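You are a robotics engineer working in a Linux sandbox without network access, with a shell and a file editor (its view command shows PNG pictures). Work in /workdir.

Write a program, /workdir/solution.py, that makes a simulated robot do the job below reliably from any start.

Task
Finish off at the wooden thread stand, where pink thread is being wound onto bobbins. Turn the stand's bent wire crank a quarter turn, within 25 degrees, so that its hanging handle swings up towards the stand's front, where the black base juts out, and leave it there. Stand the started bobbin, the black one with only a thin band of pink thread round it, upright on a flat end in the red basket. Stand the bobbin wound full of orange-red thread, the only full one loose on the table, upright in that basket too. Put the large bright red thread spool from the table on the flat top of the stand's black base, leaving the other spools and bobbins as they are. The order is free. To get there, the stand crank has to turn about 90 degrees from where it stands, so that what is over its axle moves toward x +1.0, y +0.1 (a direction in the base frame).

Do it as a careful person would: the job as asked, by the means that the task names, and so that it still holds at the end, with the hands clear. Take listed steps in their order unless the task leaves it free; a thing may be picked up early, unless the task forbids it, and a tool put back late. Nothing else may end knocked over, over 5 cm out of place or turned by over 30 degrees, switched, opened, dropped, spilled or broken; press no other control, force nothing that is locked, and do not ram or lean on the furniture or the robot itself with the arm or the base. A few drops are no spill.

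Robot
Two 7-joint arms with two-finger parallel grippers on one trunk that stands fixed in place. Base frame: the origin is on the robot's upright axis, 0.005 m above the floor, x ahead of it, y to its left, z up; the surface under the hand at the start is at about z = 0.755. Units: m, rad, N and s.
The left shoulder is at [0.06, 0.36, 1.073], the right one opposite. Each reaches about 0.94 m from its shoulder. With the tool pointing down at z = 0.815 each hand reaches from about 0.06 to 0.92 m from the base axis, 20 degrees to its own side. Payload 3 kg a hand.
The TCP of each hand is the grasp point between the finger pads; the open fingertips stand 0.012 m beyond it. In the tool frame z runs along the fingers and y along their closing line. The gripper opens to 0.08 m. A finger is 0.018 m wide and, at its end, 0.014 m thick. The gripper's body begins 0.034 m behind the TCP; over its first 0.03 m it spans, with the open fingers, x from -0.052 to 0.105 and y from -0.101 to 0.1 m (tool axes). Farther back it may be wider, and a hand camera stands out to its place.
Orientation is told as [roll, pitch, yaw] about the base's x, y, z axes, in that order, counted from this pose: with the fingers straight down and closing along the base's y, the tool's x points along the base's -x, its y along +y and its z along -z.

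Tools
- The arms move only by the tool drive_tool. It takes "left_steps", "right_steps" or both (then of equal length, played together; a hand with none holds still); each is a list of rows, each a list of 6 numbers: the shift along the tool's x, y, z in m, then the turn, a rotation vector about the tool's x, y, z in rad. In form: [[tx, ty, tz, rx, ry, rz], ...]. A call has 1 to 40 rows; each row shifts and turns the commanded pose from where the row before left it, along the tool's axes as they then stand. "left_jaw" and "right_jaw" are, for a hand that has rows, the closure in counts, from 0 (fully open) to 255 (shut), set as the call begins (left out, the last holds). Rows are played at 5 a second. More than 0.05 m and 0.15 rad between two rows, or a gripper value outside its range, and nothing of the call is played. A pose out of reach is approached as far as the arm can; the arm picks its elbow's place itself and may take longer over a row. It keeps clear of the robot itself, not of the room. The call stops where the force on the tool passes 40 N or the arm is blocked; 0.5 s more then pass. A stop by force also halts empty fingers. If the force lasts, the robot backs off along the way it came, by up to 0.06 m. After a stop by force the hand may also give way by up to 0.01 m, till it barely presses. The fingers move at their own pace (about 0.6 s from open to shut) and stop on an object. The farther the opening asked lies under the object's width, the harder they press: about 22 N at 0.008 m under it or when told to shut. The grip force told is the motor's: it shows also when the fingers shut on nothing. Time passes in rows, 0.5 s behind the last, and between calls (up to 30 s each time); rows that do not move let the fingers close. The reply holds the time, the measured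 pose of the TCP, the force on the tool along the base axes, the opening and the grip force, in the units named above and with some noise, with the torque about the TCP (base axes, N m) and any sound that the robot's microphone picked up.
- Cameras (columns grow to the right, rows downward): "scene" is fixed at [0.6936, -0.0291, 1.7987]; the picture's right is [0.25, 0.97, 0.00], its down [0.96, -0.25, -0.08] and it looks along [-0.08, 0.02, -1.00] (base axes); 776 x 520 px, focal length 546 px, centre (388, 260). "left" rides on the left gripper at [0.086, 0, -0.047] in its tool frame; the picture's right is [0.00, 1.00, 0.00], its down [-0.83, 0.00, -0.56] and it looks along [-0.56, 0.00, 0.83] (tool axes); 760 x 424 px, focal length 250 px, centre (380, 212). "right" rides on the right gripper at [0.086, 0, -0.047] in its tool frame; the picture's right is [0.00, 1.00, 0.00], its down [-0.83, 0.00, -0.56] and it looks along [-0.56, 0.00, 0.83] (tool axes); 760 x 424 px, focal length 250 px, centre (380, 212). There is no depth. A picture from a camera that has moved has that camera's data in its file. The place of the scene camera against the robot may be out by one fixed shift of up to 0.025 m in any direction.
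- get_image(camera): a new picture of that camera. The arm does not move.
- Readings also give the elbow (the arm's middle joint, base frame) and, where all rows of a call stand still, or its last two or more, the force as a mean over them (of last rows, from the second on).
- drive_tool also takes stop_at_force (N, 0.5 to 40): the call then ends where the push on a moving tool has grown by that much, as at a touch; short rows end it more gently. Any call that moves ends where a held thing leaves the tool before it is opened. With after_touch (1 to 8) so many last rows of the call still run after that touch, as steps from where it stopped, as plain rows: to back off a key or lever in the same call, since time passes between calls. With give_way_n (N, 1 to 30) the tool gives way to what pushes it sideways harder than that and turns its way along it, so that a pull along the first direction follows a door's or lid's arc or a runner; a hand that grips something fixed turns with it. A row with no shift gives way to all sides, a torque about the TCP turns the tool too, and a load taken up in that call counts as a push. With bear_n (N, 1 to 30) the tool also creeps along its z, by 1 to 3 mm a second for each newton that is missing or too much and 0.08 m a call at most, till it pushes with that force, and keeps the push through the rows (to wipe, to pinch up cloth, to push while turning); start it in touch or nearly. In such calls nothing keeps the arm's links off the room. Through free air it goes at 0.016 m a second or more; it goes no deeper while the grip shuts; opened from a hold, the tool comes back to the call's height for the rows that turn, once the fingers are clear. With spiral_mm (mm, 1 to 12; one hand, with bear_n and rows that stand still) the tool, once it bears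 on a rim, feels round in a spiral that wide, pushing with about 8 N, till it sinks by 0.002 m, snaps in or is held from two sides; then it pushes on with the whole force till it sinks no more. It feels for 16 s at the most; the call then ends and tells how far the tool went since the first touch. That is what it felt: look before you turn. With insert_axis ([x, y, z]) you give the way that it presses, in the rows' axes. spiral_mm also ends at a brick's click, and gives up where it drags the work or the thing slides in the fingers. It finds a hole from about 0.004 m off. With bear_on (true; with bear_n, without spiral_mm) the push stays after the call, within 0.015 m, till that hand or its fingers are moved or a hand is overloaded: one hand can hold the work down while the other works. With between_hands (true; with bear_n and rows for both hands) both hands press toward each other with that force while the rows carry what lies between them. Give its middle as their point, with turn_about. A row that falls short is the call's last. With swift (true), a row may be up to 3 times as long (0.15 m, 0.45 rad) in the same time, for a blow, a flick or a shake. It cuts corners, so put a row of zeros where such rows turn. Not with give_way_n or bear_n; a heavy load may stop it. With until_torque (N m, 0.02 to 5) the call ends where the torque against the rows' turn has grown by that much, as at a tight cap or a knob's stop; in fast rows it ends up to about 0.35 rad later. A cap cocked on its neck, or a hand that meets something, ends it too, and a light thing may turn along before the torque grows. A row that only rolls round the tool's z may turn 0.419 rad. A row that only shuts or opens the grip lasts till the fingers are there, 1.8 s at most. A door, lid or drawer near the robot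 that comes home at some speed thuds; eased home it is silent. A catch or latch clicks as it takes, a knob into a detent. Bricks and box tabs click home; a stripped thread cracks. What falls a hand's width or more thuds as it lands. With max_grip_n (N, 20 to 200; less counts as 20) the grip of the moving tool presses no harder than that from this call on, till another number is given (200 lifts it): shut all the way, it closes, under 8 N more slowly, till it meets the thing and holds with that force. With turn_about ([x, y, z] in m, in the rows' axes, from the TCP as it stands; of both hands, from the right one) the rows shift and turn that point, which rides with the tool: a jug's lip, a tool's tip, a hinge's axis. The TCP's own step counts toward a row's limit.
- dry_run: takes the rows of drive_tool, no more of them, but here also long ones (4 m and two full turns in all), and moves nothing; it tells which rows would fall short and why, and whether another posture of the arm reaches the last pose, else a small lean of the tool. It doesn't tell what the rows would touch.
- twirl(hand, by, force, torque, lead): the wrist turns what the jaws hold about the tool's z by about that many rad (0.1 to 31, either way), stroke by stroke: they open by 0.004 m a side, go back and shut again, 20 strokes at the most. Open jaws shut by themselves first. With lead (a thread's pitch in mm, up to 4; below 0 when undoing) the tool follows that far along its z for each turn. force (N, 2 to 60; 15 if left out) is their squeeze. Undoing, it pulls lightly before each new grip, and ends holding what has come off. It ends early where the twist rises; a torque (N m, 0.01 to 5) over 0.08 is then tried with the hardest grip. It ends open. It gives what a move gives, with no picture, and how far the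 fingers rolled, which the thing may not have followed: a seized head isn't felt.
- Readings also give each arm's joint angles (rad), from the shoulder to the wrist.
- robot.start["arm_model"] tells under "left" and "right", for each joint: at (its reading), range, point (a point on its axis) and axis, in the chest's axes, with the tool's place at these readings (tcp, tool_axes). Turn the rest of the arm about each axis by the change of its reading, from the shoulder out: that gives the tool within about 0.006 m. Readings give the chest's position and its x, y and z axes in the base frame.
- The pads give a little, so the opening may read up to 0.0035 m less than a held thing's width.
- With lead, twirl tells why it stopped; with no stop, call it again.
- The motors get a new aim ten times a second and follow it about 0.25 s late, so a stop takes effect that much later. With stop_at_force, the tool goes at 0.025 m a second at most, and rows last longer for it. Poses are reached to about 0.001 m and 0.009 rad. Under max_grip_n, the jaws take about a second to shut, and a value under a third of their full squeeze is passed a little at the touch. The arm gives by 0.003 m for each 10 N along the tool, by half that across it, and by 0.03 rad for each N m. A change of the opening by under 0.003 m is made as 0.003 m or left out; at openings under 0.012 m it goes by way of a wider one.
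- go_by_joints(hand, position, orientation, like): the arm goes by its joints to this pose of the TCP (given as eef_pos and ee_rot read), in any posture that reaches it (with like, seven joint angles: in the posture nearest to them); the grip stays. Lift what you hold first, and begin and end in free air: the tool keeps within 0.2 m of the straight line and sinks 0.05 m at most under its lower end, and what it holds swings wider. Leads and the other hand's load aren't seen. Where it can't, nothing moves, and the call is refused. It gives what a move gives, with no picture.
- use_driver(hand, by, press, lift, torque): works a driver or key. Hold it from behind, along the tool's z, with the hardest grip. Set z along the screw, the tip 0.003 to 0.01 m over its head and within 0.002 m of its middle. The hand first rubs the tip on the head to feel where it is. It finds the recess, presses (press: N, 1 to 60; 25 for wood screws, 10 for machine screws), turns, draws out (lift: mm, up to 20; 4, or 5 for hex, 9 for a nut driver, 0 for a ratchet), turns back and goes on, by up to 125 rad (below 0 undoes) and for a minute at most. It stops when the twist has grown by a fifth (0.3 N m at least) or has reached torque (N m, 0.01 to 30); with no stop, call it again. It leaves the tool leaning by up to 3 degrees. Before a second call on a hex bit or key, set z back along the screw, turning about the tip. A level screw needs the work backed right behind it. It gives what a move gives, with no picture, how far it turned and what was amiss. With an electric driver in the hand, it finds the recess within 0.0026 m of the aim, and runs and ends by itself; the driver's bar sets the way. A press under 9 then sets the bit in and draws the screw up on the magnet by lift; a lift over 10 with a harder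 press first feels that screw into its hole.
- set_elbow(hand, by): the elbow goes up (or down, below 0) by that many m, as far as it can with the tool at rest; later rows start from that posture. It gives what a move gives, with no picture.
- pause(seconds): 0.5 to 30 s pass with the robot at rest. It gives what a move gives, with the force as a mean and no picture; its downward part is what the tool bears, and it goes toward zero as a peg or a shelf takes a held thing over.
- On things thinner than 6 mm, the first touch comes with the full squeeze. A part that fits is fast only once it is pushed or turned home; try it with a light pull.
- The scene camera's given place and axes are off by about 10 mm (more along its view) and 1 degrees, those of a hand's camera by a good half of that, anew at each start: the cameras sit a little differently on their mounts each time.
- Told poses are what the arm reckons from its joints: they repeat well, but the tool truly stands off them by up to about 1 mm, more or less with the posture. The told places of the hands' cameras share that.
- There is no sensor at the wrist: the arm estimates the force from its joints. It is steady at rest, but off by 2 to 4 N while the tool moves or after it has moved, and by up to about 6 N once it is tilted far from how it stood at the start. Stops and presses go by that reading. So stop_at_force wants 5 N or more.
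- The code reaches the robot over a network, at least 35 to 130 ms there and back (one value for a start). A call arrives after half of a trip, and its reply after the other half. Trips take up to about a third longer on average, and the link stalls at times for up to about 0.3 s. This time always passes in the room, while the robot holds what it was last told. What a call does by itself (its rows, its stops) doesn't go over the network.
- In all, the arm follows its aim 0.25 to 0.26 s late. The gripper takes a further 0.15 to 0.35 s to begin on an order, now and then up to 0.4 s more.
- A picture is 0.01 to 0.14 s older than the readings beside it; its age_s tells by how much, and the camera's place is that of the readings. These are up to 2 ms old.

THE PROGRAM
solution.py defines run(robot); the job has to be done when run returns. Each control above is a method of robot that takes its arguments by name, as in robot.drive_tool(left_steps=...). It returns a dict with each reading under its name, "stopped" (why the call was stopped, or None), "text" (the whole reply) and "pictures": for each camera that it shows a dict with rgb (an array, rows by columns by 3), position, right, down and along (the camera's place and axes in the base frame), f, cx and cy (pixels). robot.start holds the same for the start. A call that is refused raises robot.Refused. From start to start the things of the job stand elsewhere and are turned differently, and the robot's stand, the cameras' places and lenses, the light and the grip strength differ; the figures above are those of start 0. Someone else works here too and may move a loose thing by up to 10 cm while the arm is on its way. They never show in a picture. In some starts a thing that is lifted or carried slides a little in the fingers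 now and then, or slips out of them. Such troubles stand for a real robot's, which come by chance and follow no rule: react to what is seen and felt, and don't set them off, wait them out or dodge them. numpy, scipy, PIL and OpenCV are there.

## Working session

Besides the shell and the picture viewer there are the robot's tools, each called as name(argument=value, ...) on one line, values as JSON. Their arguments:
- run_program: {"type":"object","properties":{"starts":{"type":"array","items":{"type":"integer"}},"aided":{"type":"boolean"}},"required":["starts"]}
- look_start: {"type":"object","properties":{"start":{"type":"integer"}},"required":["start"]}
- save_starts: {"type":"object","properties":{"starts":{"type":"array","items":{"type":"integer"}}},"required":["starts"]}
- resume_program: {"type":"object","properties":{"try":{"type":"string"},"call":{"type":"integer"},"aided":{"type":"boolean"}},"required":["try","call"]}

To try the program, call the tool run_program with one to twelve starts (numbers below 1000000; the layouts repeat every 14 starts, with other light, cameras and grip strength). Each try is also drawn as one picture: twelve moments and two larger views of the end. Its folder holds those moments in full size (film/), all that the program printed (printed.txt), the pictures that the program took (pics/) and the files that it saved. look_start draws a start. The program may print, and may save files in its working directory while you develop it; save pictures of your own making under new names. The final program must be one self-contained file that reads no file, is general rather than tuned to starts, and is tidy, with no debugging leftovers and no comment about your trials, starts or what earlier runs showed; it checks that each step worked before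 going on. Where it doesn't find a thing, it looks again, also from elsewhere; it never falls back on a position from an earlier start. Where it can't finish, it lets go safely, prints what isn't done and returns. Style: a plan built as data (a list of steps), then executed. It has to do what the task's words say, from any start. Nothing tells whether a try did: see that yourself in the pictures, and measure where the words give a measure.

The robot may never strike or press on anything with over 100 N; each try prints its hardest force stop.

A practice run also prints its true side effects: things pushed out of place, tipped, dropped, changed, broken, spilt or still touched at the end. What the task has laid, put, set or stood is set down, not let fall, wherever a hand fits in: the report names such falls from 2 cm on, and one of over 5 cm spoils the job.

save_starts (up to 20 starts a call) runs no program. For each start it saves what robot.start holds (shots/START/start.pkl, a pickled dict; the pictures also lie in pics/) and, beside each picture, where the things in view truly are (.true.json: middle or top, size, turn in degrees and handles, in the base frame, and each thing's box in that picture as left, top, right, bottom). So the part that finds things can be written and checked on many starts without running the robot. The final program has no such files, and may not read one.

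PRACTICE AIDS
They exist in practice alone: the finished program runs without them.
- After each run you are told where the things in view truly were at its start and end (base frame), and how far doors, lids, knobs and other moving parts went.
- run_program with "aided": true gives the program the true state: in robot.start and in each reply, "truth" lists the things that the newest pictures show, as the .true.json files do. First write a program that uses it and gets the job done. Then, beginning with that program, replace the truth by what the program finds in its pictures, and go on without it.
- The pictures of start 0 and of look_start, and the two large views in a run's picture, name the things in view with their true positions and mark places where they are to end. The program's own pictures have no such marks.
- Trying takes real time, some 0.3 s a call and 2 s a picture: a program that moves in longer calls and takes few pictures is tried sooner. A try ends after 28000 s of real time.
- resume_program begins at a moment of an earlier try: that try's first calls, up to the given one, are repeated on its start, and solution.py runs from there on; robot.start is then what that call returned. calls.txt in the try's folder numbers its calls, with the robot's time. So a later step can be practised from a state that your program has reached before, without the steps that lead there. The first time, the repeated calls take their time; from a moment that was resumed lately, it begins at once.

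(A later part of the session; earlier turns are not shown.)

```bash
cd /workdir && wc -l src/*.py && cat src/1_base.py src/2_view.py src/3_fit.py
```

```text
   85 src/1_base.py
  150 src/2_view.py
   76 src/3_fit.py
  164 src/4_scene.py
  127 src/5_things.py
   89 src/6_room.py
  119 src/7_arm.py
  444 src/8_job.py
 1254 total
"""Finish off at the thread stand: two bobbins into the basket, the spool onto the base, the crank up.

Everything is measured with the hand cameras, whose mounts are calibrated from the first pictures.
Lengths are in metres and angles in degrees. An attitude is (roll, pitch, yaw) of the tool; a positive
pitch raises the hand's camera, a negative one points the fingers forward.
"""
import contextlib
import itertools
from dataclasses import dataclass, replace
from functools import cached_property

import cv2
import numpy as np
from scipy import ndimage
from scipy.optimize import least_squares
from scipy.spatial.transform import Rotation

UP = np.array([0.0, 0.0, 1.0])
TOOL_DOWN = np.diag([-1.0, 1.0, -1.0])
CAMERA_IN_TOOL = np.array([0.086, 0.0, -0.047])
FULL_OPENING = 0.08
GRIP_FORCE = 22


class Trouble(Exception):
    """A step went wrong in a way that is worth another look and another try."""


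class Slip(Trouble):
    """A held thing has left the fingers."""


# ---------------------------------------------------------------- geometry

def yawed(angle):
    c, s = np.cos(np.radians(angle)), np.sin(np.radians(angle))
    return np.array([[c, -s, 0.0], [s, c, 0.0], [0.0, 0.0, 1.0]])


def tool_axes(attitude):
    return Rotation.from_euler("xyz", attitude, degrees=True).as_matrix() @ TOOL_DOWN


def wrapped(angle, period=360.0):
    return (angle + period / 2) % period - period / 2


def unit(vectors):
    return vectors / np.maximum(np.linalg.norm(vectors, axis=-1, keepdims=True), 1e-12)


def grid(*axes):
    """All combinations of the given coordinates, one point per row."""
    return np.stack(np.meshgrid(*axes, indexing="ij"), axis=-1).reshape(-1, len(axes)).astype(float)


def line(start, end, count):
    return np.linspace(np.asarray(start, float), np.asarray(end, float), count)


def box_distance(points, low, high):
    """Signed distance to a box, negative inside."""
    beyond = np.maximum(np.asarray(low) - points, points - np.asarray(high))
    return np.linalg.norm(np.maximum(beyond, 0), axis=-1) + np.minimum(beyond.max(axis=-1), 0)


def disc(radius):
    size = 2 * int(round(radius)) + 1
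    return cv2.getStructuringElement(cv2.MORPH_ELLIPSE, (size, size))


def sample(image, pixels, outside=0.0):
    """Interpolated values of a one-channel image at (column, row) positions."""
    return ndimage.map_coordinates(image, [pixels[..., 1], pixels[..., 0]], order=1, cval=outside,
                                   output=np.float32)


def blobs(mask, least_area):
    """The connected parts of a mask as arrays of (column, row), the largest first."""
    count, labels, stats, _ = cv2.connectedComponentsWithStats(mask.astype(np.uint8))
    order = sorted(range(1, count), key=lambda k: -stats[k, cv2.CC_STAT_AREA])
    return [np.argwhere(labels == k)[:, ::-1].astype(float) for k in order
            if stats[k, cv2.CC_STAT_AREA] >= least_area]


# ---------------------------------------------------------------- pictures

class View:
    """A picture with its camera. For a hand's camera, tool is (position, axes, opening)."""

    def __init__(self, picture, tool=None):
        self.rgb, self.tool = picture["rgb"], tool
        self.focal, self.centre = picture["f"], np.array([picture["cx"], picture["cy"]]) - 0.5
        self.told_position = np.array(picture["position"], float)
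        told_axes = np.column_stack([picture["right"], picture["down"], picture["along"]])
        self.told_axes = Rotation.from_matrix(told_axes).as_matrix()
        self.mount(np.zeros(6))

    def mount(self, error):
        """Correct the camera by its mounting error: a turn and a shift in its own axes."""
        self.axes = self.told_axes @ Rotation.from_rotvec(error[:3]).as_matrix()
        self.position = self.told_position + self.told_axes @ error[3:]
        self.__dict__.pop("clear", None)

    def rays(self, pixels):
        flat = (np.asarray(pixels, float) - self.centre) / self.focal
        return unit(np.concatenate([flat, np.ones_like(flat[..., :1])], axis=-1) @ self.axes.T)

    def depth(self, points):
        return (points - self.position) @ self.axes[:, 2]

    def project(self, points):
        local = (points - self.position) @ self.axes
        return local[..., :2] / np.maximum(local[..., 2:], 1e-3) * self.focal + self.centre

    def on_level(self, pixels, z):
        rays = self.rays(pixels)
        return self.position + rays * (z - self.position[2]) / np.minimum(rays[..., 2:], -1e-3)

    def sees(self, points):
        return sample(self.clear, self.project(points)) > 0.99

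    def bulk_at(self, points):
        return sample(self.bulk, self.project(points)) * self.depth(points) / self.focal

    @cached_property
    def clear(self):
        """1 where the hand's own fingers are not in the way."""
        mask = np.ones(self.rgb.shape[:2], np.uint8)
        if self.tool is not None:
            position, axes, opening = self.tool
            for side, section in itertools.product((-1, 1), FINGER_SECTIONS):
                corners = (section + [0, opening / 2, 0]) * [1, side, 1] @ axes.T + position
                cv2.fillConvexPoly(mask, cv2.convexHull(self.project(corners).astype(np.int32)), 0)
        return cv2.erode(mask, disc(5))

    @cached_property
    def colour(self):
        """The picture scaled so that the pale table or wall is white, at 1."""
        smooth = cv2.GaussianBlur(self.rgb.astype(np.float32), (0, 0), 0.7)
        some = smooth[::4, ::4].reshape(-1, 3)
        some = some[some.min(axis=1) > 0.62 * some.max(axis=1)]
        pale = some[some.sum(axis=1) >= np.percentile(some.sum(axis=1), 70)]
        return smooth / np.maximum(np.median(pale, axis=0), 1)

    @cached_property
    def brightness(self):
        return self.colour.mean(axis=2)

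    @cached_property
    def darkness(self):
        """High on black things, low on the table and on red things."""
        return 1 - self.colour[..., 0]

    @cached_property
    def red_excess(self):
        """High on red things, low on grey, brown and yellow ones."""
        red, green, blue = np.moveaxis(self.colour, 2, 0)
        return red - np.maximum(green, blue) - np.maximum(green - blue, 0)

    @cached_property
    def redness(self):
        """The red excess whatever the shade."""
        return self.red_excess / (self.colour[..., 0] + 0.08)

    @cached_property
    def tint(self):
        """How far from grey a pixel is."""
        return np.ptp(self.colour, axis=2) / (self.colour.max(axis=2) + 0.08)

    @cached_property
    def bulk(self):
        """How many pixels deep each one lies within something that is not the bare table."""
        ground = cv2.dilate(cv2.blur(self.brightness, (5, 5)), np.ones((61, 61), np.uint8))
        solid = (self.brightness < np.clip(0.45 * ground, 0.25, 0.45)) | (self.tint > 0.4)
        solid = cv2.morphologyEx(solid.astype(np.uint8), cv2.MORPH_CLOSE, disc(2))
        _, gaps, stats, _ = cv2.connectedComponentsWithStats(1 - solid, connectivity=4)
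        solid = cv2.morphologyEx(solid | (stats[gaps, cv2.CC_STAT_AREA] < 1500), cv2.MORPH_OPEN, disc(2))
        return cv2.distanceTransform(solid, cv2.DIST_L2, 5)

    @cached_property
    def wiry(self):
        """How much each pixel looks like a thin dark line on a pale ground."""
        shade = self.colour.max(axis=2)
        ground = cv2.morphologyEx(shade, cv2.MORPH_CLOSE, disc(7))
        contrast = np.minimum((ground - shade) / (ground + 0.1), 0.45) / 0.45
        return cv2.GaussianBlur(contrast * self.clear, (0, 0), 1.8)


FINGER_SECTIONS = [
    grid((-0.010, 0.010), (-0.001, 0.016), (0.012, -0.006)),
    np.vstack([grid((-0.010, 0.010), (0.004, 0.016), (-0.004,)), grid((-0.012, 0.012), (0.012, 0.027), (-0.024,))]),
    grid((-0.012, 0.012), (0.0, 0.027), (-0.024, -0.04)),
]


def epipolar_misses(first, second, pixels_a, pixels_b):
    """By how many pixels the rays of matched points miss each other."""
    rays_a, rays_b = first.rays(pixels_a), second.rays(pixels_b)
    across_a = np.cross(second.position - first.position, rays_a)
    across_b = np.cross(second.position - first.position, rays_b)
    size = np.sqrt((across_a ** 2).sum(axis=1) + (across_b ** 2).sum(axis=1))
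    return (across_a * rays_b).sum(axis=1) / size * first.focal


def calibrate(views):
    """The mounting error of a hand's camera that makes the rays of matched features meet."""
    sift, features, pairs = cv2.SIFT_create(2500, contrastThreshold=0.02, enable_precise_upscale=True), [], []
    for view in views:
        grey = (np.sqrt(np.clip(view.rgb.mean(axis=2) / np.percentile(view.rgb, 98), 0, 1)) * 255).astype(np.uint8)
        points, codes = sift.detectAndCompute(grey, cv2.erode(view.clear, disc(12)))
        features.append((np.array([point.pt for point in points]), np.sqrt(codes / codes.sum(axis=1)[:, None])))
    for (a, (pixels_a, codes_a)), (b, (pixels_b, codes_b)) in itertools.combinations(zip(views, features), 2):
        if np.linalg.norm(a.position - b.position) < 0.03:
            continue
        matches = np.array([(best.queryIdx, best.trainIdx)
                            for best, second in cv2.BFMatcher().knnMatch(codes_a, codes_b, k=2)
                            if best.distance < 0.75 * second.distance], int).reshape(-1, 2)
        matched_a, matched_b = pixels_a[matches[:, 0]], pixels_b[matches[:, 1]]
        near = np.abs(epipolar_misses(a, b, matched_a, matched_b)) < 12
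        pairs.append((a, b, matched_a[near], matched_b[near]))

    def misses(error):
        for view in views:
            view.mount(error)
        return np.concatenate([epipolar_misses(*pair) for pair in pairs] + [error / 0.03])

    error = np.zeros(6)
    for tolerance in (3.0, 1.0, 0.4):
        error = least_squares(misses, error, loss="cauchy", f_scale=tolerance, x_scale=0.01).x
    if np.count_nonzero(np.abs(misses(error)) < 1) < 120:
        raise Trouble("too few features to calibrate the camera")
    return error


# ---------------------------------------------------------------- fitting shapes to pictures

def hull_segments(pixels):
    corners = cv2.convexHull(pixels.astype(np.float32), returnPoints=False)[:, 0]
    return np.column_stack([corners, np.roll(corners, -1)])


def falling_edge(feature):
    """Scores places along outward lines by how steeply the named image feature falls there."""
    return lambda view, pixels: -np.gradient(sample(getattr(view, feature), pixels), axis=1) / PROBE_STEP


def dark_line(view, pixels):
    return sample(view.wiry, pixels) * CLEAR_EDGE / 0.6


PROBE_STEP = 0.25
CLEAR_EDGE = 0.05


def match_edges(view, points, segments_of, score, reach):
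    """For marks spread along a model's drawing: their recipe, their normal, the nearest edge and its strength."""
    pixels = view.project(points)
    segments = segments_of(pixels)
    spans = pixels[segments[:, 1]] - pixels[segments[:, 0]]
    lengths = np.linalg.norm(spans, axis=1) + 1e-9
    places = np.linspace(0, lengths.sum(), int(np.clip(lengths.sum() / 3, 12, 160)), endpoint=False)
    which = np.searchsorted(np.cumsum(lengths), places, side="right")
    share = 1 - (np.cumsum(lengths)[which] - places) / lengths[which]
    corners = np.eye(len(points))
    recipe = corners[segments[which, 0]] * (1 - share[:, None]) + corners[segments[which, 1]] * share[:, None]
    marks = recipe @ points
    seen = view.sees(marks) & (view.depth(marks) > 0.04)
    recipe, marks, normals = recipe[seen], marks[seen], unit(spans[which][seen])[:, ::-1] * [1, -1]
    width = np.clip(reach * view.focal / max(view.depth(points).mean(), 0.04), 2.0, 30.0)
    offsets = np.arange(-width, width + PROBE_STEP / 2, PROBE_STEP)
    probes = view.project(marks)[:, None] + offsets[:, None] * normals[:, None]
    scores = score(view, probes) * (sample(view.clear, probes) > 0.99)
    best = np.argmax(scores * np.exp(-0.7 * (offsets / width) ** 2), axis=1)
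    rows = np.arange(len(best))
    return recipe, normals, probes[rows, best], np.clip(scores[rows, best] / CLEAR_EDGE, 0, 1)


def fit_shape(views, shape, segments_of, score, start, spread, reaches):
    """Adjust a shape's parameters till its drawing lies on the pictures' edges.

    Returns the parameters and, for each view, the share of the drawing that the picture bears out.
    """
    start, spread = np.array(start, float), np.array(spread, float)
    parameters = start

    def gaps(values, matches):
        points = shape(values)
        return [((view.project(recipe @ points) - found) * normals).sum(axis=1)
                for view, (recipe, normals, found, _) in zip(views, matches)]

    def misses(values, matches, softness):
        gap = np.concatenate(gaps(values, matches))
        strength = np.concatenate([match[3] for match in matches])
        return np.concatenate([strength * gap / np.hypot(1, gap / softness), (values - start) / spread])

    for reach in reaches:
        matches = [match_edges(view, shape(parameters), segments_of, score, reach) for view in views]
        parameters = least_squares(misses, parameters, x_scale=spread, max_nfev=12,
                                   args=(matches, max(reach * 300, 0.7))).x
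    support = [np.sum(match[3] * (np.abs(gap) < 1.2)) / len(gap) if len(gap) >= 10 else np.nan
               for gap, match in zip(gaps(parameters, matches), matches)]
    return parameters, np.array(support)


def typical(support):
    """The support in the better half of the views that show the shape at all."""
    shown = np.sort(support[~np.isnan(support)])
    return shown[len(shown) // 2:].mean() if len(shown) else 0.0
```

```bash
cd /workdir && cat src/4_scene.py src/5_things.py
```

```text
# ---------------------------------------------------------------- the basket

@dataclass
class Frame:
    """Level axes whose x points away from the robot."""
    origin: np.ndarray
    yaw: float

    def world(self, local):
        return self.origin + np.asarray(local, float) @ yawed(self.yaw).T

    def local(self, points):
        return (points - self.origin) @ yawed(self.yaw)


def rounded_rectangle(half_length, half_width, radius, z):
    angles = np.radians(np.repeat([0, 90, 180, 270], 5) + np.tile(np.linspace(0, 90, 5), 4))
    signs = np.repeat([[1, 1], [-1, 1], [-1, -1], [1, -1]], 5, axis=0)
    flat = signs * [half_length - radius, half_width - radius] + radius * np.column_stack([np.cos(angles), np.sin(angles)])
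    return np.column_stack([flat, np.full(len(flat), z)])


@dataclass
class Basket(Frame):
    """The origin is on the table under the basket's middle; the shape is given at scale 1."""
    scale: float

    OUTLINE = np.vstack([rounded_rectangle(0.158, 0.128, 0.025, 0.080),
                         rounded_rectangle(0.158, 0.128, 0.025, 0.069),
                         rounded_rectangle(0.133, 0.103, 0.015, 0.0)])

    @property
    def floor(self):
        return self.origin[2] + 0.004

    def beyond_rim(self, points):
        """Level distance outside the rim's outer edge, negative within it."""
        corner = np.array([0.133, 0.103]) * self.scale
        return box_distance(self.local(points)[..., :2], -corner, corner) - 0.025 * self.scale

    def distance(self, points):
        local, outside = self.local(points) / self.scale, self.beyond_rim(points)
        wall = np.interp(local[..., 2], (0, 0.08), (0.028, 0.013)) * self.scale
        top = np.where(np.abs(local[..., 1]) < 0.06, 0.088, 0.080)
        return np.maximum(np.maximum(outside, -outside - wall), (local[..., 2] - top) * self.scale)

    def refitted(self, views, reaches, firmness=1.0):
        """The best fit near this one and its support. Firmness holds on to the known size and height."""
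        def shape(values):
            return Frame(values[:3], values[3]).world(self.OUTLINE * values[4])

        values, support = fit_shape(views, shape, hull_segments, falling_edge("red_excess"),
                                    [*self.origin, self.yaw, self.scale],
                                    [0.02, 0.02, 0.01 / firmness, 10, 0.03 / firmness], reaches)
        return Basket(values[:3], values[3], values[4]), typical(support)


def find_basket(views, table, known=None):
    """Starts from where it was and from each view's largest red patch; keeps the fit that is borne out best."""
    guesses = [replace(known, origin=known.world(shift)) for shift in grid((0, -0.05, 0.05), (0, -0.05, 0.05), [0])
               ] if known else []
    for view in views:
        patches = blobs(cv2.morphologyEx((view.redness > 0.45).astype(np.uint8), cv2.MORPH_CLOSE, disc(3)), 3000)
        if patches:
            spots = view.on_level(cv2.convexHull(patches[0].astype(np.float32))[:, 0], table + 0.075)
            middle, sides, angle = cv2.minAreaRect(spots[:, :2].astype(np.float32))
            if 0.2 < min(sides) and max(sides) < 0.4:
                yaw = wrapped(angle + 90 * (sides[1] > sides[0]), 180)
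                guesses.append(Basket(np.array([*middle, table]), yaw, known.scale if known else 0.96))
    fits = [guess.refitted(views, (0.03, 0.015, 0.006, 0.003), firmness=50 if known else 1) for guess in guesses]
    basket, support = max(fits, key=lambda fit: fit[1], default=(None, 0))
    if support < 0.7:
        raise Trouble("the basket is not in sight")
    return basket


# ---------------------------------------------------------------- the stand

@dataclass
class Stand(Frame):
    """The origin is the middle of the axle. The swing is the crank's angle from hanging, towards the front."""
    swing: float

    AXLE_HEIGHT = 0.214
    BASE_TOP = -0.136
    ELBOW = np.array([0.0, -0.193, 0.0])
    # Corners of the wire as (distance from the axle, place along it), and the stretches between them that show.
    WIRE = np.array([(0, 0.080), (0, 0.050), (0, -0.055), (0, -0.085), (0, -0.125), (0, -0.186), (0.007, -0.193),
                     (0.078, -0.193), (0.085, -0.186), (0.085, -0.169), (0.082, -0.164), (0.068, -0.154)])
    STRETCHES = np.array([(0, 1), (2, 3), (4, 5), (6, 7), (8, 9), (10, 11)])

    # Corners of the base, the spools piled at its back, both posts, the axle and the wall behind.
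    SOLIDS = [((-0.13, -0.088, -0.3), (0.06, 0.088, BASE_TOP)), ((-0.01, -0.088, -0.3), (0.06, 0.088, -0.06)),
              ((-0.018, -0.113, -0.3), (0.018, -0.092, 0.014)), ((-0.018, 0.09, -0.3), (0.018, 0.11, 0.031)),
              ((-0.012, -0.196, -0.012), (0.012, 0.11, 0.012)), ((0.06, -1, -1), (1, 1, 1))]

    @property
    def base_top(self):
        return self.origin[2] + self.BASE_TOP

    def distance(self, points):
        crank = self.local(self.wire()[6:])
        solids = self.SOLIDS + [(crank.min(axis=0) - 0.003, crank.max(axis=0) + 0.003)]
        local = self.local(points)
        return np.min([box_distance(local, *corners) for corners in solids], axis=0)

    def on_crank(self, radius, along=ELBOW[1], swing=None):
        angle = np.radians(self.swing if swing is None else swing)
        return self.world(np.stack(np.broadcast_arrays(-radius * np.sin(angle), along, -radius * np.cos(angle)), axis=-1))

    def wire(self):
        return self.on_crank(*self.WIRE.T)

    @classmethod
    def from_elbow(cls, elbow, yaw, swing):
        return cls(elbow - yawed(yaw) @ cls.ELBOW, yaw, swing)

    def swung(self, views, least, most):
        """The same stand with the swing at which the views show the crank's arm best, and how well they do."""
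        swings = np.arange(least, most, 2.0)[:, None]
        arm = self.on_crank(np.linspace(0.02, 0.08, 7), swing=swings)
        handle = self.on_crank(0.085, np.array([-0.18, -0.17]), swings)
        merits = agreed(views, "wiry", np.concatenate([arm, handle], axis=1)).mean(axis=1)
        return replace(self, swing=swings[merits.argmax(), 0]), merits.max()

    def refitted(self, views, reaches, firmness=1.0):
        def placed(values):
            return Stand.from_elbow(values[:3], *values[3:])

        values, support = fit_shape(views, lambda values: placed(values).wire(), lambda _: self.STRETCHES, dark_line,
                                    [*self.world(self.ELBOW), self.yaw, self.swing],
                                    [*np.array([0.01, 0.01, 0.01, 5]) / firmness, 20], reaches)
        return placed(values), typical(support)


def agreed(views, feature, points):
    """The mean of an image feature over the views of each point; less where fewer than three show it."""
    seen = np.array([view.sees(points) for view in views])
    values = np.array([sample(getattr(view, feature), view.project(points)) for view in views])
    return (values * seen).sum(axis=0) / np.maximum(seen.sum(axis=0), min(3, len(views)))


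def find_stand(views, basket):
    """Looks around the basket for the crank's bent wire, with the pink supply spool on its axle."""
    elbows = basket.world(grid(np.arange(-0.1, 0.35, 0.003), np.arange(-0.3, 0.4, 0.003),
                               Stand.AXLE_HEIGHT + np.array([-0.006, -0.003, 0, 0.003, 0.006])))
    elbows = elbows[np.argsort(-agreed(views, "wiry", elbows))[:3000]]
    yaws = np.arange(-24, 25, 1.5)
    bare, wound = np.array([0.01, 0.025, 0.04, 0.055, 0.115, 0.13]), np.array([0.17, 0.19, 0.21])
    axles = np.array([agreed(views, "wiry", elbows[:, None] + bare[:, None] * yawed(yaw)[:, 1]).mean(axis=1)
                      + agreed(views, "redness", elbows[:, None] + wound[:, None] * yawed(yaw)[:, 1]).min(axis=1)
                      for yaw in yaws])
    guesses = []
    for k in np.argsort(-axles.max(axis=0))[:150]:
        stand, merit = Stand.from_elbow(elbows[k], yaws[axles[:, k].argmax()], 0).swung(views, -45, 60)
        guesses.append((axles[:, k].max() + merit, stand))
    guesses.sort(key=lambda guess: -guess[0])
    stand, support = max((guess.refitted(views, (0.008, 0.004, 0.002)) for _, guess in guesses[:3]),
                         key=lambda fit: fit[1])
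    if support < 0.6:
        raise Trouble("the crank is not in sight")
    return stand


# ---------------------------------------------------------------- the loose things

WOUND_BOBBIN, STARTED_BOBBIN, LARGE_SPOOL = "wound bobbin", "started bobbin", "large spool"


@dataclass(frozen=True)
class Form:
    """A body of revolution, as (place along the axis, radius) for one half of it."""
    profile: tuple
    feature: str
    waisted: bool


BOBBIN = Form(((0.0148, 0.0165), (0.0125, 0.0165)), "darkness", True)
SPOOL = Form(((0.029, 0.005), (0.0255, 0.0155), (0.021, 0.0196)), "red_excess", False)
RING = np.exp(2j * np.pi * np.arange(32) / 32)


@dataclass
class Thing:
    """A bobbin or spool. The heading is the direction of its axis if it lies, None if it stands."""
    form: Form
    centre: np.ndarray
    heading: float | None
    scale: float = 0.95
    support: float = 0.0

    @property
    def radius(self):
        return self.scale * max(radius for _, radius in self.form.profile)

    @property
    def length(self):
        return self.scale * 2 * self.form.profile[0][0]

    @property
    def height(self):
        return self.length if self.heading is None else 2 * self.radius

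    @property
    def ground(self):
        return self.centre[2] - self.height / 2

    @property
    def axes(self):
        """Two directions across it and the one along it."""
        return np.eye(3) if self.heading is None else yawed(self.heading)[:, [1, 2, 0]]

    def ring(self, along, radius):
        local = np.column_stack([RING.real * radius, RING.imag * radius, np.full(len(RING), along)])
        return self.centre + self.scale * local @ self.axes.T

    def outline(self):
        return np.vstack([self.ring(end * along, radius) for end in (1, -1) for along, radius in self.form.profile])

    def segments(self, pixels):
        segments = hull_segments(pixels)
        ends = segments // (len(pixels) // 2)
        return segments[ends[:, 0] == ends[:, 1]] if self.form.waisted else segments

    def refitted(self, views, ground, reaches=(0.008, 0.004, 0.002), rise=0.001):
        """The best fit near this one of a thing that rests at about the height ground."""
        def placed(values):
            thing = Thing(self.form, values[:3].copy(), None if self.heading is None else values[3], values[4])
            thing.centre[2] += thing.height / 2
            return thing

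        values, support = fit_shape(views, lambda values: placed(values).outline(), self.segments,
                                    falling_edge(self.form.feature),
                                    [*self.centre[:2], ground, self.heading or 0.0, self.scale],
                                    [0.02, 0.02, rise, 45, 0.04], reaches)
        return replace(placed(values), support=typical(support))

    def band(self, views):
        """The redness of the reddest ring around a bobbin's waist, None if the flanges hide it in every view."""
        waist, seen = np.array([self.ring(along, 0.012) for along in np.linspace(-0.006, 0.004, 6)]), []
        local = (waist - self.centre) @ self.axes
        for view in views:
            to_eye = unit(view.position - waist) @ self.axes
            climb = (self.length / 2 - local[..., 2] * np.sign(to_eye[..., 2])) / (np.abs(to_eye[..., 2]) + 1e-3)
            past_flange = np.linalg.norm((local + climb[..., None] * to_eye)[..., :2], axis=-1) > self.radius + 0.002
            facing = (unit(local[..., :2]) * unit(to_eye[..., :2])).sum(axis=-1) > 0.6
            shown = past_flange & facing & view.sees(waist)
            if shown[3].sum() >= 4 and view.bulk_at(self.centre[None])[0] < 0.03:
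                redness = sample(view.redness, view.project(waist))
                seen.append(max(ring[part].mean() for ring, part in zip(redness, shown) if part.sum() >= 4))
        return np.median(seen) if seen else None


def lumps(views, table, low, high):
    """Places between two corners on the table where most views agree on something of a bobbin's bulk."""
    xs, ys = np.arange(low[0], high[0], 0.003), np.arange(low[1], high[1], 0.003)
    points = grid(xs, ys, [table + 0.016])
    bulks = np.sort([np.where(view.sees(points), view.bulk_at(points), np.inf) for view in views], axis=0)
    bulk = bulks[(np.isfinite(bulks).sum(axis=0) * 0.4).astype(int), np.arange(len(points))]
    bulk = ndimage.gaussian_filter(np.where(np.isfinite(bulk), bulk, 0).reshape(len(xs), len(ys)), 1.0)
    peaks = (bulk == ndimage.maximum_filter(bulk, 9)) & (bulk > 0.007) & (bulk < 0.027)
    return points[peaks.ravel()]


def recognise(views, place, ground):
    """The bobbin or spool, standing or lying, that explains a lump best."""
    views = sorted((view for view in views if view.sees(place[None])[0]),
                   key=lambda view: np.linalg.norm(view.position - place))[:4]
    around = place + grid([-0.005, 0, 0.005], [-0.005, 0, 0.005], [ground + 0.026 - place[2]])
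    red = np.mean([sample(view.redness, view.project(around)) > 0.4 for view in views])
    fits = []
    for form in (SPOOL, BOBBIN) if red > 0.5 else (BOBBIN,):
        for heading in (None, 0, 45, 90, 135):
            fits.append(Thing(form, place, heading).refitted(views, ground))
            if fits[-1].support > 0.85:
                return fits[-1]
    return max(fits, key=lambda thing: thing.support)


def name_of(thing, views):
    """Which of the job's things this is, if any. Bobbins differ in the colour of their waist."""
    if thing.support < 0.75 or not 0.85 < thing.scale < 1.1:
        return None
    if thing.form is SPOOL:
        return LARGE_SPOOL
    band = thing.band(views)
    if band is None or band < 0.045:
        return None
    return WOUND_BOBBIN if band > 0.35 else STARTED_BOBBIN
```

```bash
cd /workdir && cat src/6_room.py src/7_arm.py
```

```text
# ---------------------------------------------------------------- free room

CELL = 0.002
TICKS = np.arange(-0.2, 0.2, CELL)


def cells(frame, z):
    """The points of a square map around a frame's origin, at the height z."""
    return frame.world(grid(TICKS, TICKS, [z - frame.origin[2]])).reshape(len(TICKS), len(TICKS), 3)


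def seen_from_above(views, feature, frame, z, blur):
    return ndimage.gaussian_filter(agreed(views, feature, cells(frame, z)), blur / CELL)


def without_specks(mask, radius):
    return cv2.morphologyEx(mask.astype(np.uint8), cv2.MORPH_OPEN, disc(radius / CELL)) > 0


@dataclass
class Clutter:
    """A map of the cells that low things take up, and how high those reach."""
    frame: Frame
    taken: np.ndarray
    top: float

    @cached_property
    def gaps(self):
        return (ndimage.distance_transform_edt(~self.taken) - 0.5) * CELL

    def gap(self, points):
        """Level distance to the nearest thing."""
        return sample(self.gaps, (self.frame.local(points)[..., 1::-1] - TICKS[0]) / CELL, outside=0.05)

    def distance(self, points):
        return np.maximum(self.gap(points), points[..., 2] - self.top)

    def without(self, thing, margin):
        offsets = (cells(self.frame, thing.centre[2]) - thing.centre) @ thing.axes
        own = ((np.linalg.norm(offsets[..., :2], axis=-1) < thing.radius + margin)
               & (np.abs(offsets[..., 2]) < thing.length / 2 + margin))
        return replace(self, taken=self.taken & ~own)


def table_clutter(views, place, table):
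    """Every cell counts as taken unless some view looks past it at the bare table."""
    frame = Frame(np.array([*place[:2], table]), 0.0)
    points = cells(frame, table + 0.012)
    bare = np.any([view.sees(points) & (view.bulk_at(points) == 0) for view in views], axis=0)
    return Clutter(frame, without_specks(~bare, 0.002), table + 0.04)


def basket_clutter(views, basket):
    """The floor is a pale, reddish lattice; the tops of the bobbins on it are neutral."""
    lidded = seen_from_above(views, "red_excess", basket, basket.floor + 0.028, 0.003) < 0.045
    lattice = ((seen_from_above(views, "brightness", basket, basket.floor, 0.002) > 0.42)
               & (seen_from_above(views, "red_excess", basket, basket.floor, 0.003) > 0.045))
    inside = basket.beyond_rim(cells(basket, basket.floor)) < -0.02
    taken = without_specks(lidded & ~lattice & inside, 0.005).astype(np.uint8)
    return Clutter(basket, cv2.morphologyEx(taken, cv2.MORPH_CLOSE, disc(0.01 / CELL)) > 0, basket.floor + 0.032)


def base_clutter(views, stand):
    """The base is black; the small spools on it are bright or coloured in every view, unlike its glints."""
    level = stand.base_top + 0.009
    on_top = box_distance(stand.local(cells(stand, level))[..., :2], (-0.125, -0.088), (0, 0.085)) < 0
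    taken = on_top.copy()
    for view in views:
        brightness, tint = (seen_from_above([view], feature, stand, level, 0.001) for feature in ("brightness", "tint"))
        taken &= ((brightness > 1.6 * np.median(brightness[on_top])) | (tint > 0.2)
                  | ~view.sees(cells(stand, level)))
    return Clutter(stand, without_specks(taken, 0.004), stand.base_top + 0.02)


def hand_points(opening):
    """Points on the skin of a hand and its wrist, in the tool's axes."""
    finger = np.vstack([grid((-0.009, 0.009), (0, 0.014), (0.012, -0.004)), grid((-0.011, 0.011), [0.024], [-0.024])])
    finger[:, 1] += opening / 2
    wrist = [np.column_stack([RING[::4].real * radius, RING[::4].imag * radius, np.full(8, z)])
             for radius, z in ((0.045, -0.108), (0.05, -0.15), (0.055, -0.2))]
    return np.vstack([finger, finger * [1, -1, 1],
                      grid((-0.018, 0.018), np.linspace(-0.083, 0.083, 15), [-0.034]),
                      grid((-0.019, 0.019), np.linspace(-0.1, 0.1, 15), [-0.046]),
                      grid((-0.026, 0.026), np.linspace(-0.1, 0.1, 7), (-0.075, -0.104)),
                      grid((0.069, 0.081, 0.093, 0.104), (-0.013, 0.013), (-0.05, -0.081)),
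                      grid((0.035, 0.052), (-0.013, 0.013), [-0.08]),
                      grid((-0.052, -0.04, -0.03), (-0.016, 0.016), (-0.042, -0.077)), *wrist])


# ---------------------------------------------------------------- the arms

@dataclass(frozen=True)
class Pose:
    position: np.ndarray
    attitude: tuple

    @classmethod
    def of_camera(cls, position, attitude):
        return cls(position - tool_axes(attitude) @ CAMERA_IN_TOOL, attitude)

    @cached_property
    def axes(self):
        return tool_axes(self.attitude)

    def shifted(self, shift):
        return Pose(self.position + shift, self.attitude)

    def raised(self, by):
        return self.shifted(by * UP)

    def backed(self, by):
        return self.shifted(-by * self.axes[:, 2])

    def world(self, points):
        return self.position + points @ self.axes.T


class Arm:
    def __init__(self, robot, side):
        self.robot, self.side = robot, side
        self.outward = 1 if side == "left" else -1
        self.shoulder = np.array([0.06, 0.36 * self.outward, 1.073])
        self.mount_error = None
        self.held_width = None
        self.read(robot.start)

    def read(self, reply):
        roll, pitch, yaw = np.degrees(reply[f"{self.side}_ee_rot"])
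        self.pose = Pose(np.array(reply[f"{self.side}_eef_pos"]), (roll, pitch, self.unwound(yaw)))
        self.opening = reply[f"{self.side}_width"]

    def unwound(self, yaw):
        """The same direction, counted from the middle of the wrist's range."""
        middle = -50 * self.outward
        return middle + wrapped(yaw - middle)

    def usable_yaws(self, yaws):
        """Those that the wrist can turn to, the straightest first."""
        return sorted((yaw for yaw in map(self.unwound, yaws) if abs(yaw + 50 * self.outward) < 150), key=abs)

    def mirrored(self, right_pose):
        x, y, z, roll, pitch, yaw = right_pose
        return Pose(np.array([x, -y * self.outward, z]), (-roll * self.outward, pitch, -yaw * self.outward))

    def rows(self, poses, stride, swing):
        """Rows through the poses, none longer than stride nor turning by more than swing."""
        rows, last = [], self.pose
        for pose in poses:
            count = 1 + int(max(np.linalg.norm(pose.position - last.position) / stride,
                                np.abs(np.subtract(pose.attitude, last.attitude)).sum() / swing))
            for step in map(Pose, line(last.position, pose.position, count + 1)[1:],
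                            line(last.attitude, pose.attitude, count + 1)[1:]):
                turn = Rotation.from_matrix(last.axes.T @ step.axes).as_rotvec()
                rows.append([*((step.position - last.position) @ last.axes).tolist(), *turn.tolist()])
                last = step
        return rows

    def reaches(self, *poses):
        reply = self.robot.dry_run(**{f"{self.side}_steps": self.rows(poses, 0.3, 45)})
        return f"{self.side} hand would fall short" not in reply

    def drive(self, rows, **options):
        """Plays the rows and tells whether something stopped them. Losing a held thing is trouble."""
        for first in range(0, len(rows), 40):
            reply = self.robot.drive_tool(**{f"{self.side}_steps": rows[first:first + 40]}, **options)
            self.read(reply)
            if self.held_width and (self.opening < 0.6 * self.held_width or "left the tool" in str(reply["stopped"])):
                self.held_width = None
                raise Slip("it slipped out of the fingers")
            if reply["stopped"]:
                return True
        return False

    def move(self, *poses, stride=0.04, leeway=0.006, **options):
        stopped = self.drive(self.rows(poses, stride, 8), **options)
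        if stopped or np.linalg.norm(self.pose.position - poses[-1].position) > leeway:
            raise Trouble(f"the {self.side} arm was held up")

    def feel(self, pose, stride, force, sure_within=0.0):
        """Moves till the pose or a touch. Short of the last stretch, a touch has to be felt twice to count."""
        for _ in range(6):
            before = self.pose.position
            touched = self.drive(self.rows([pose], stride, 8), stop_at_force=force)
            if (not touched or np.linalg.norm(self.pose.position - before) < 0.003
                    or np.linalg.norm(self.pose.position - pose.position) < sure_within):
                return

    def open_to(self, opening):
        self.held_width = None
        counts = int(round(255 * np.clip(1 - opening / FULL_OPENING, 0, 1)))
        if abs(self.opening - opening) > 0.002:
            self.drive([[0.0] * 6], **{f"{self.side}_jaw": counts})

    def close_on(self, width, tolerance):
        self.drive([[0.0] * 6], **{f"{self.side}_jaw": 255}, max_grip_n=GRIP_FORCE)
        if abs(self.opening - width) > tolerance:
            self.open_to(width + 0.016)
            raise Trouble("the fingers did not close on it")
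        self.held_width = self.opening

    def look(self):
        picture = self.robot.get_image(camera=self.side)["pictures"][self.side]
        view = View(picture, (self.pose.position, self.pose.axes, self.opening))
        if self.mount_error is not None:
            view.mount(self.mount_error)
        return view
```

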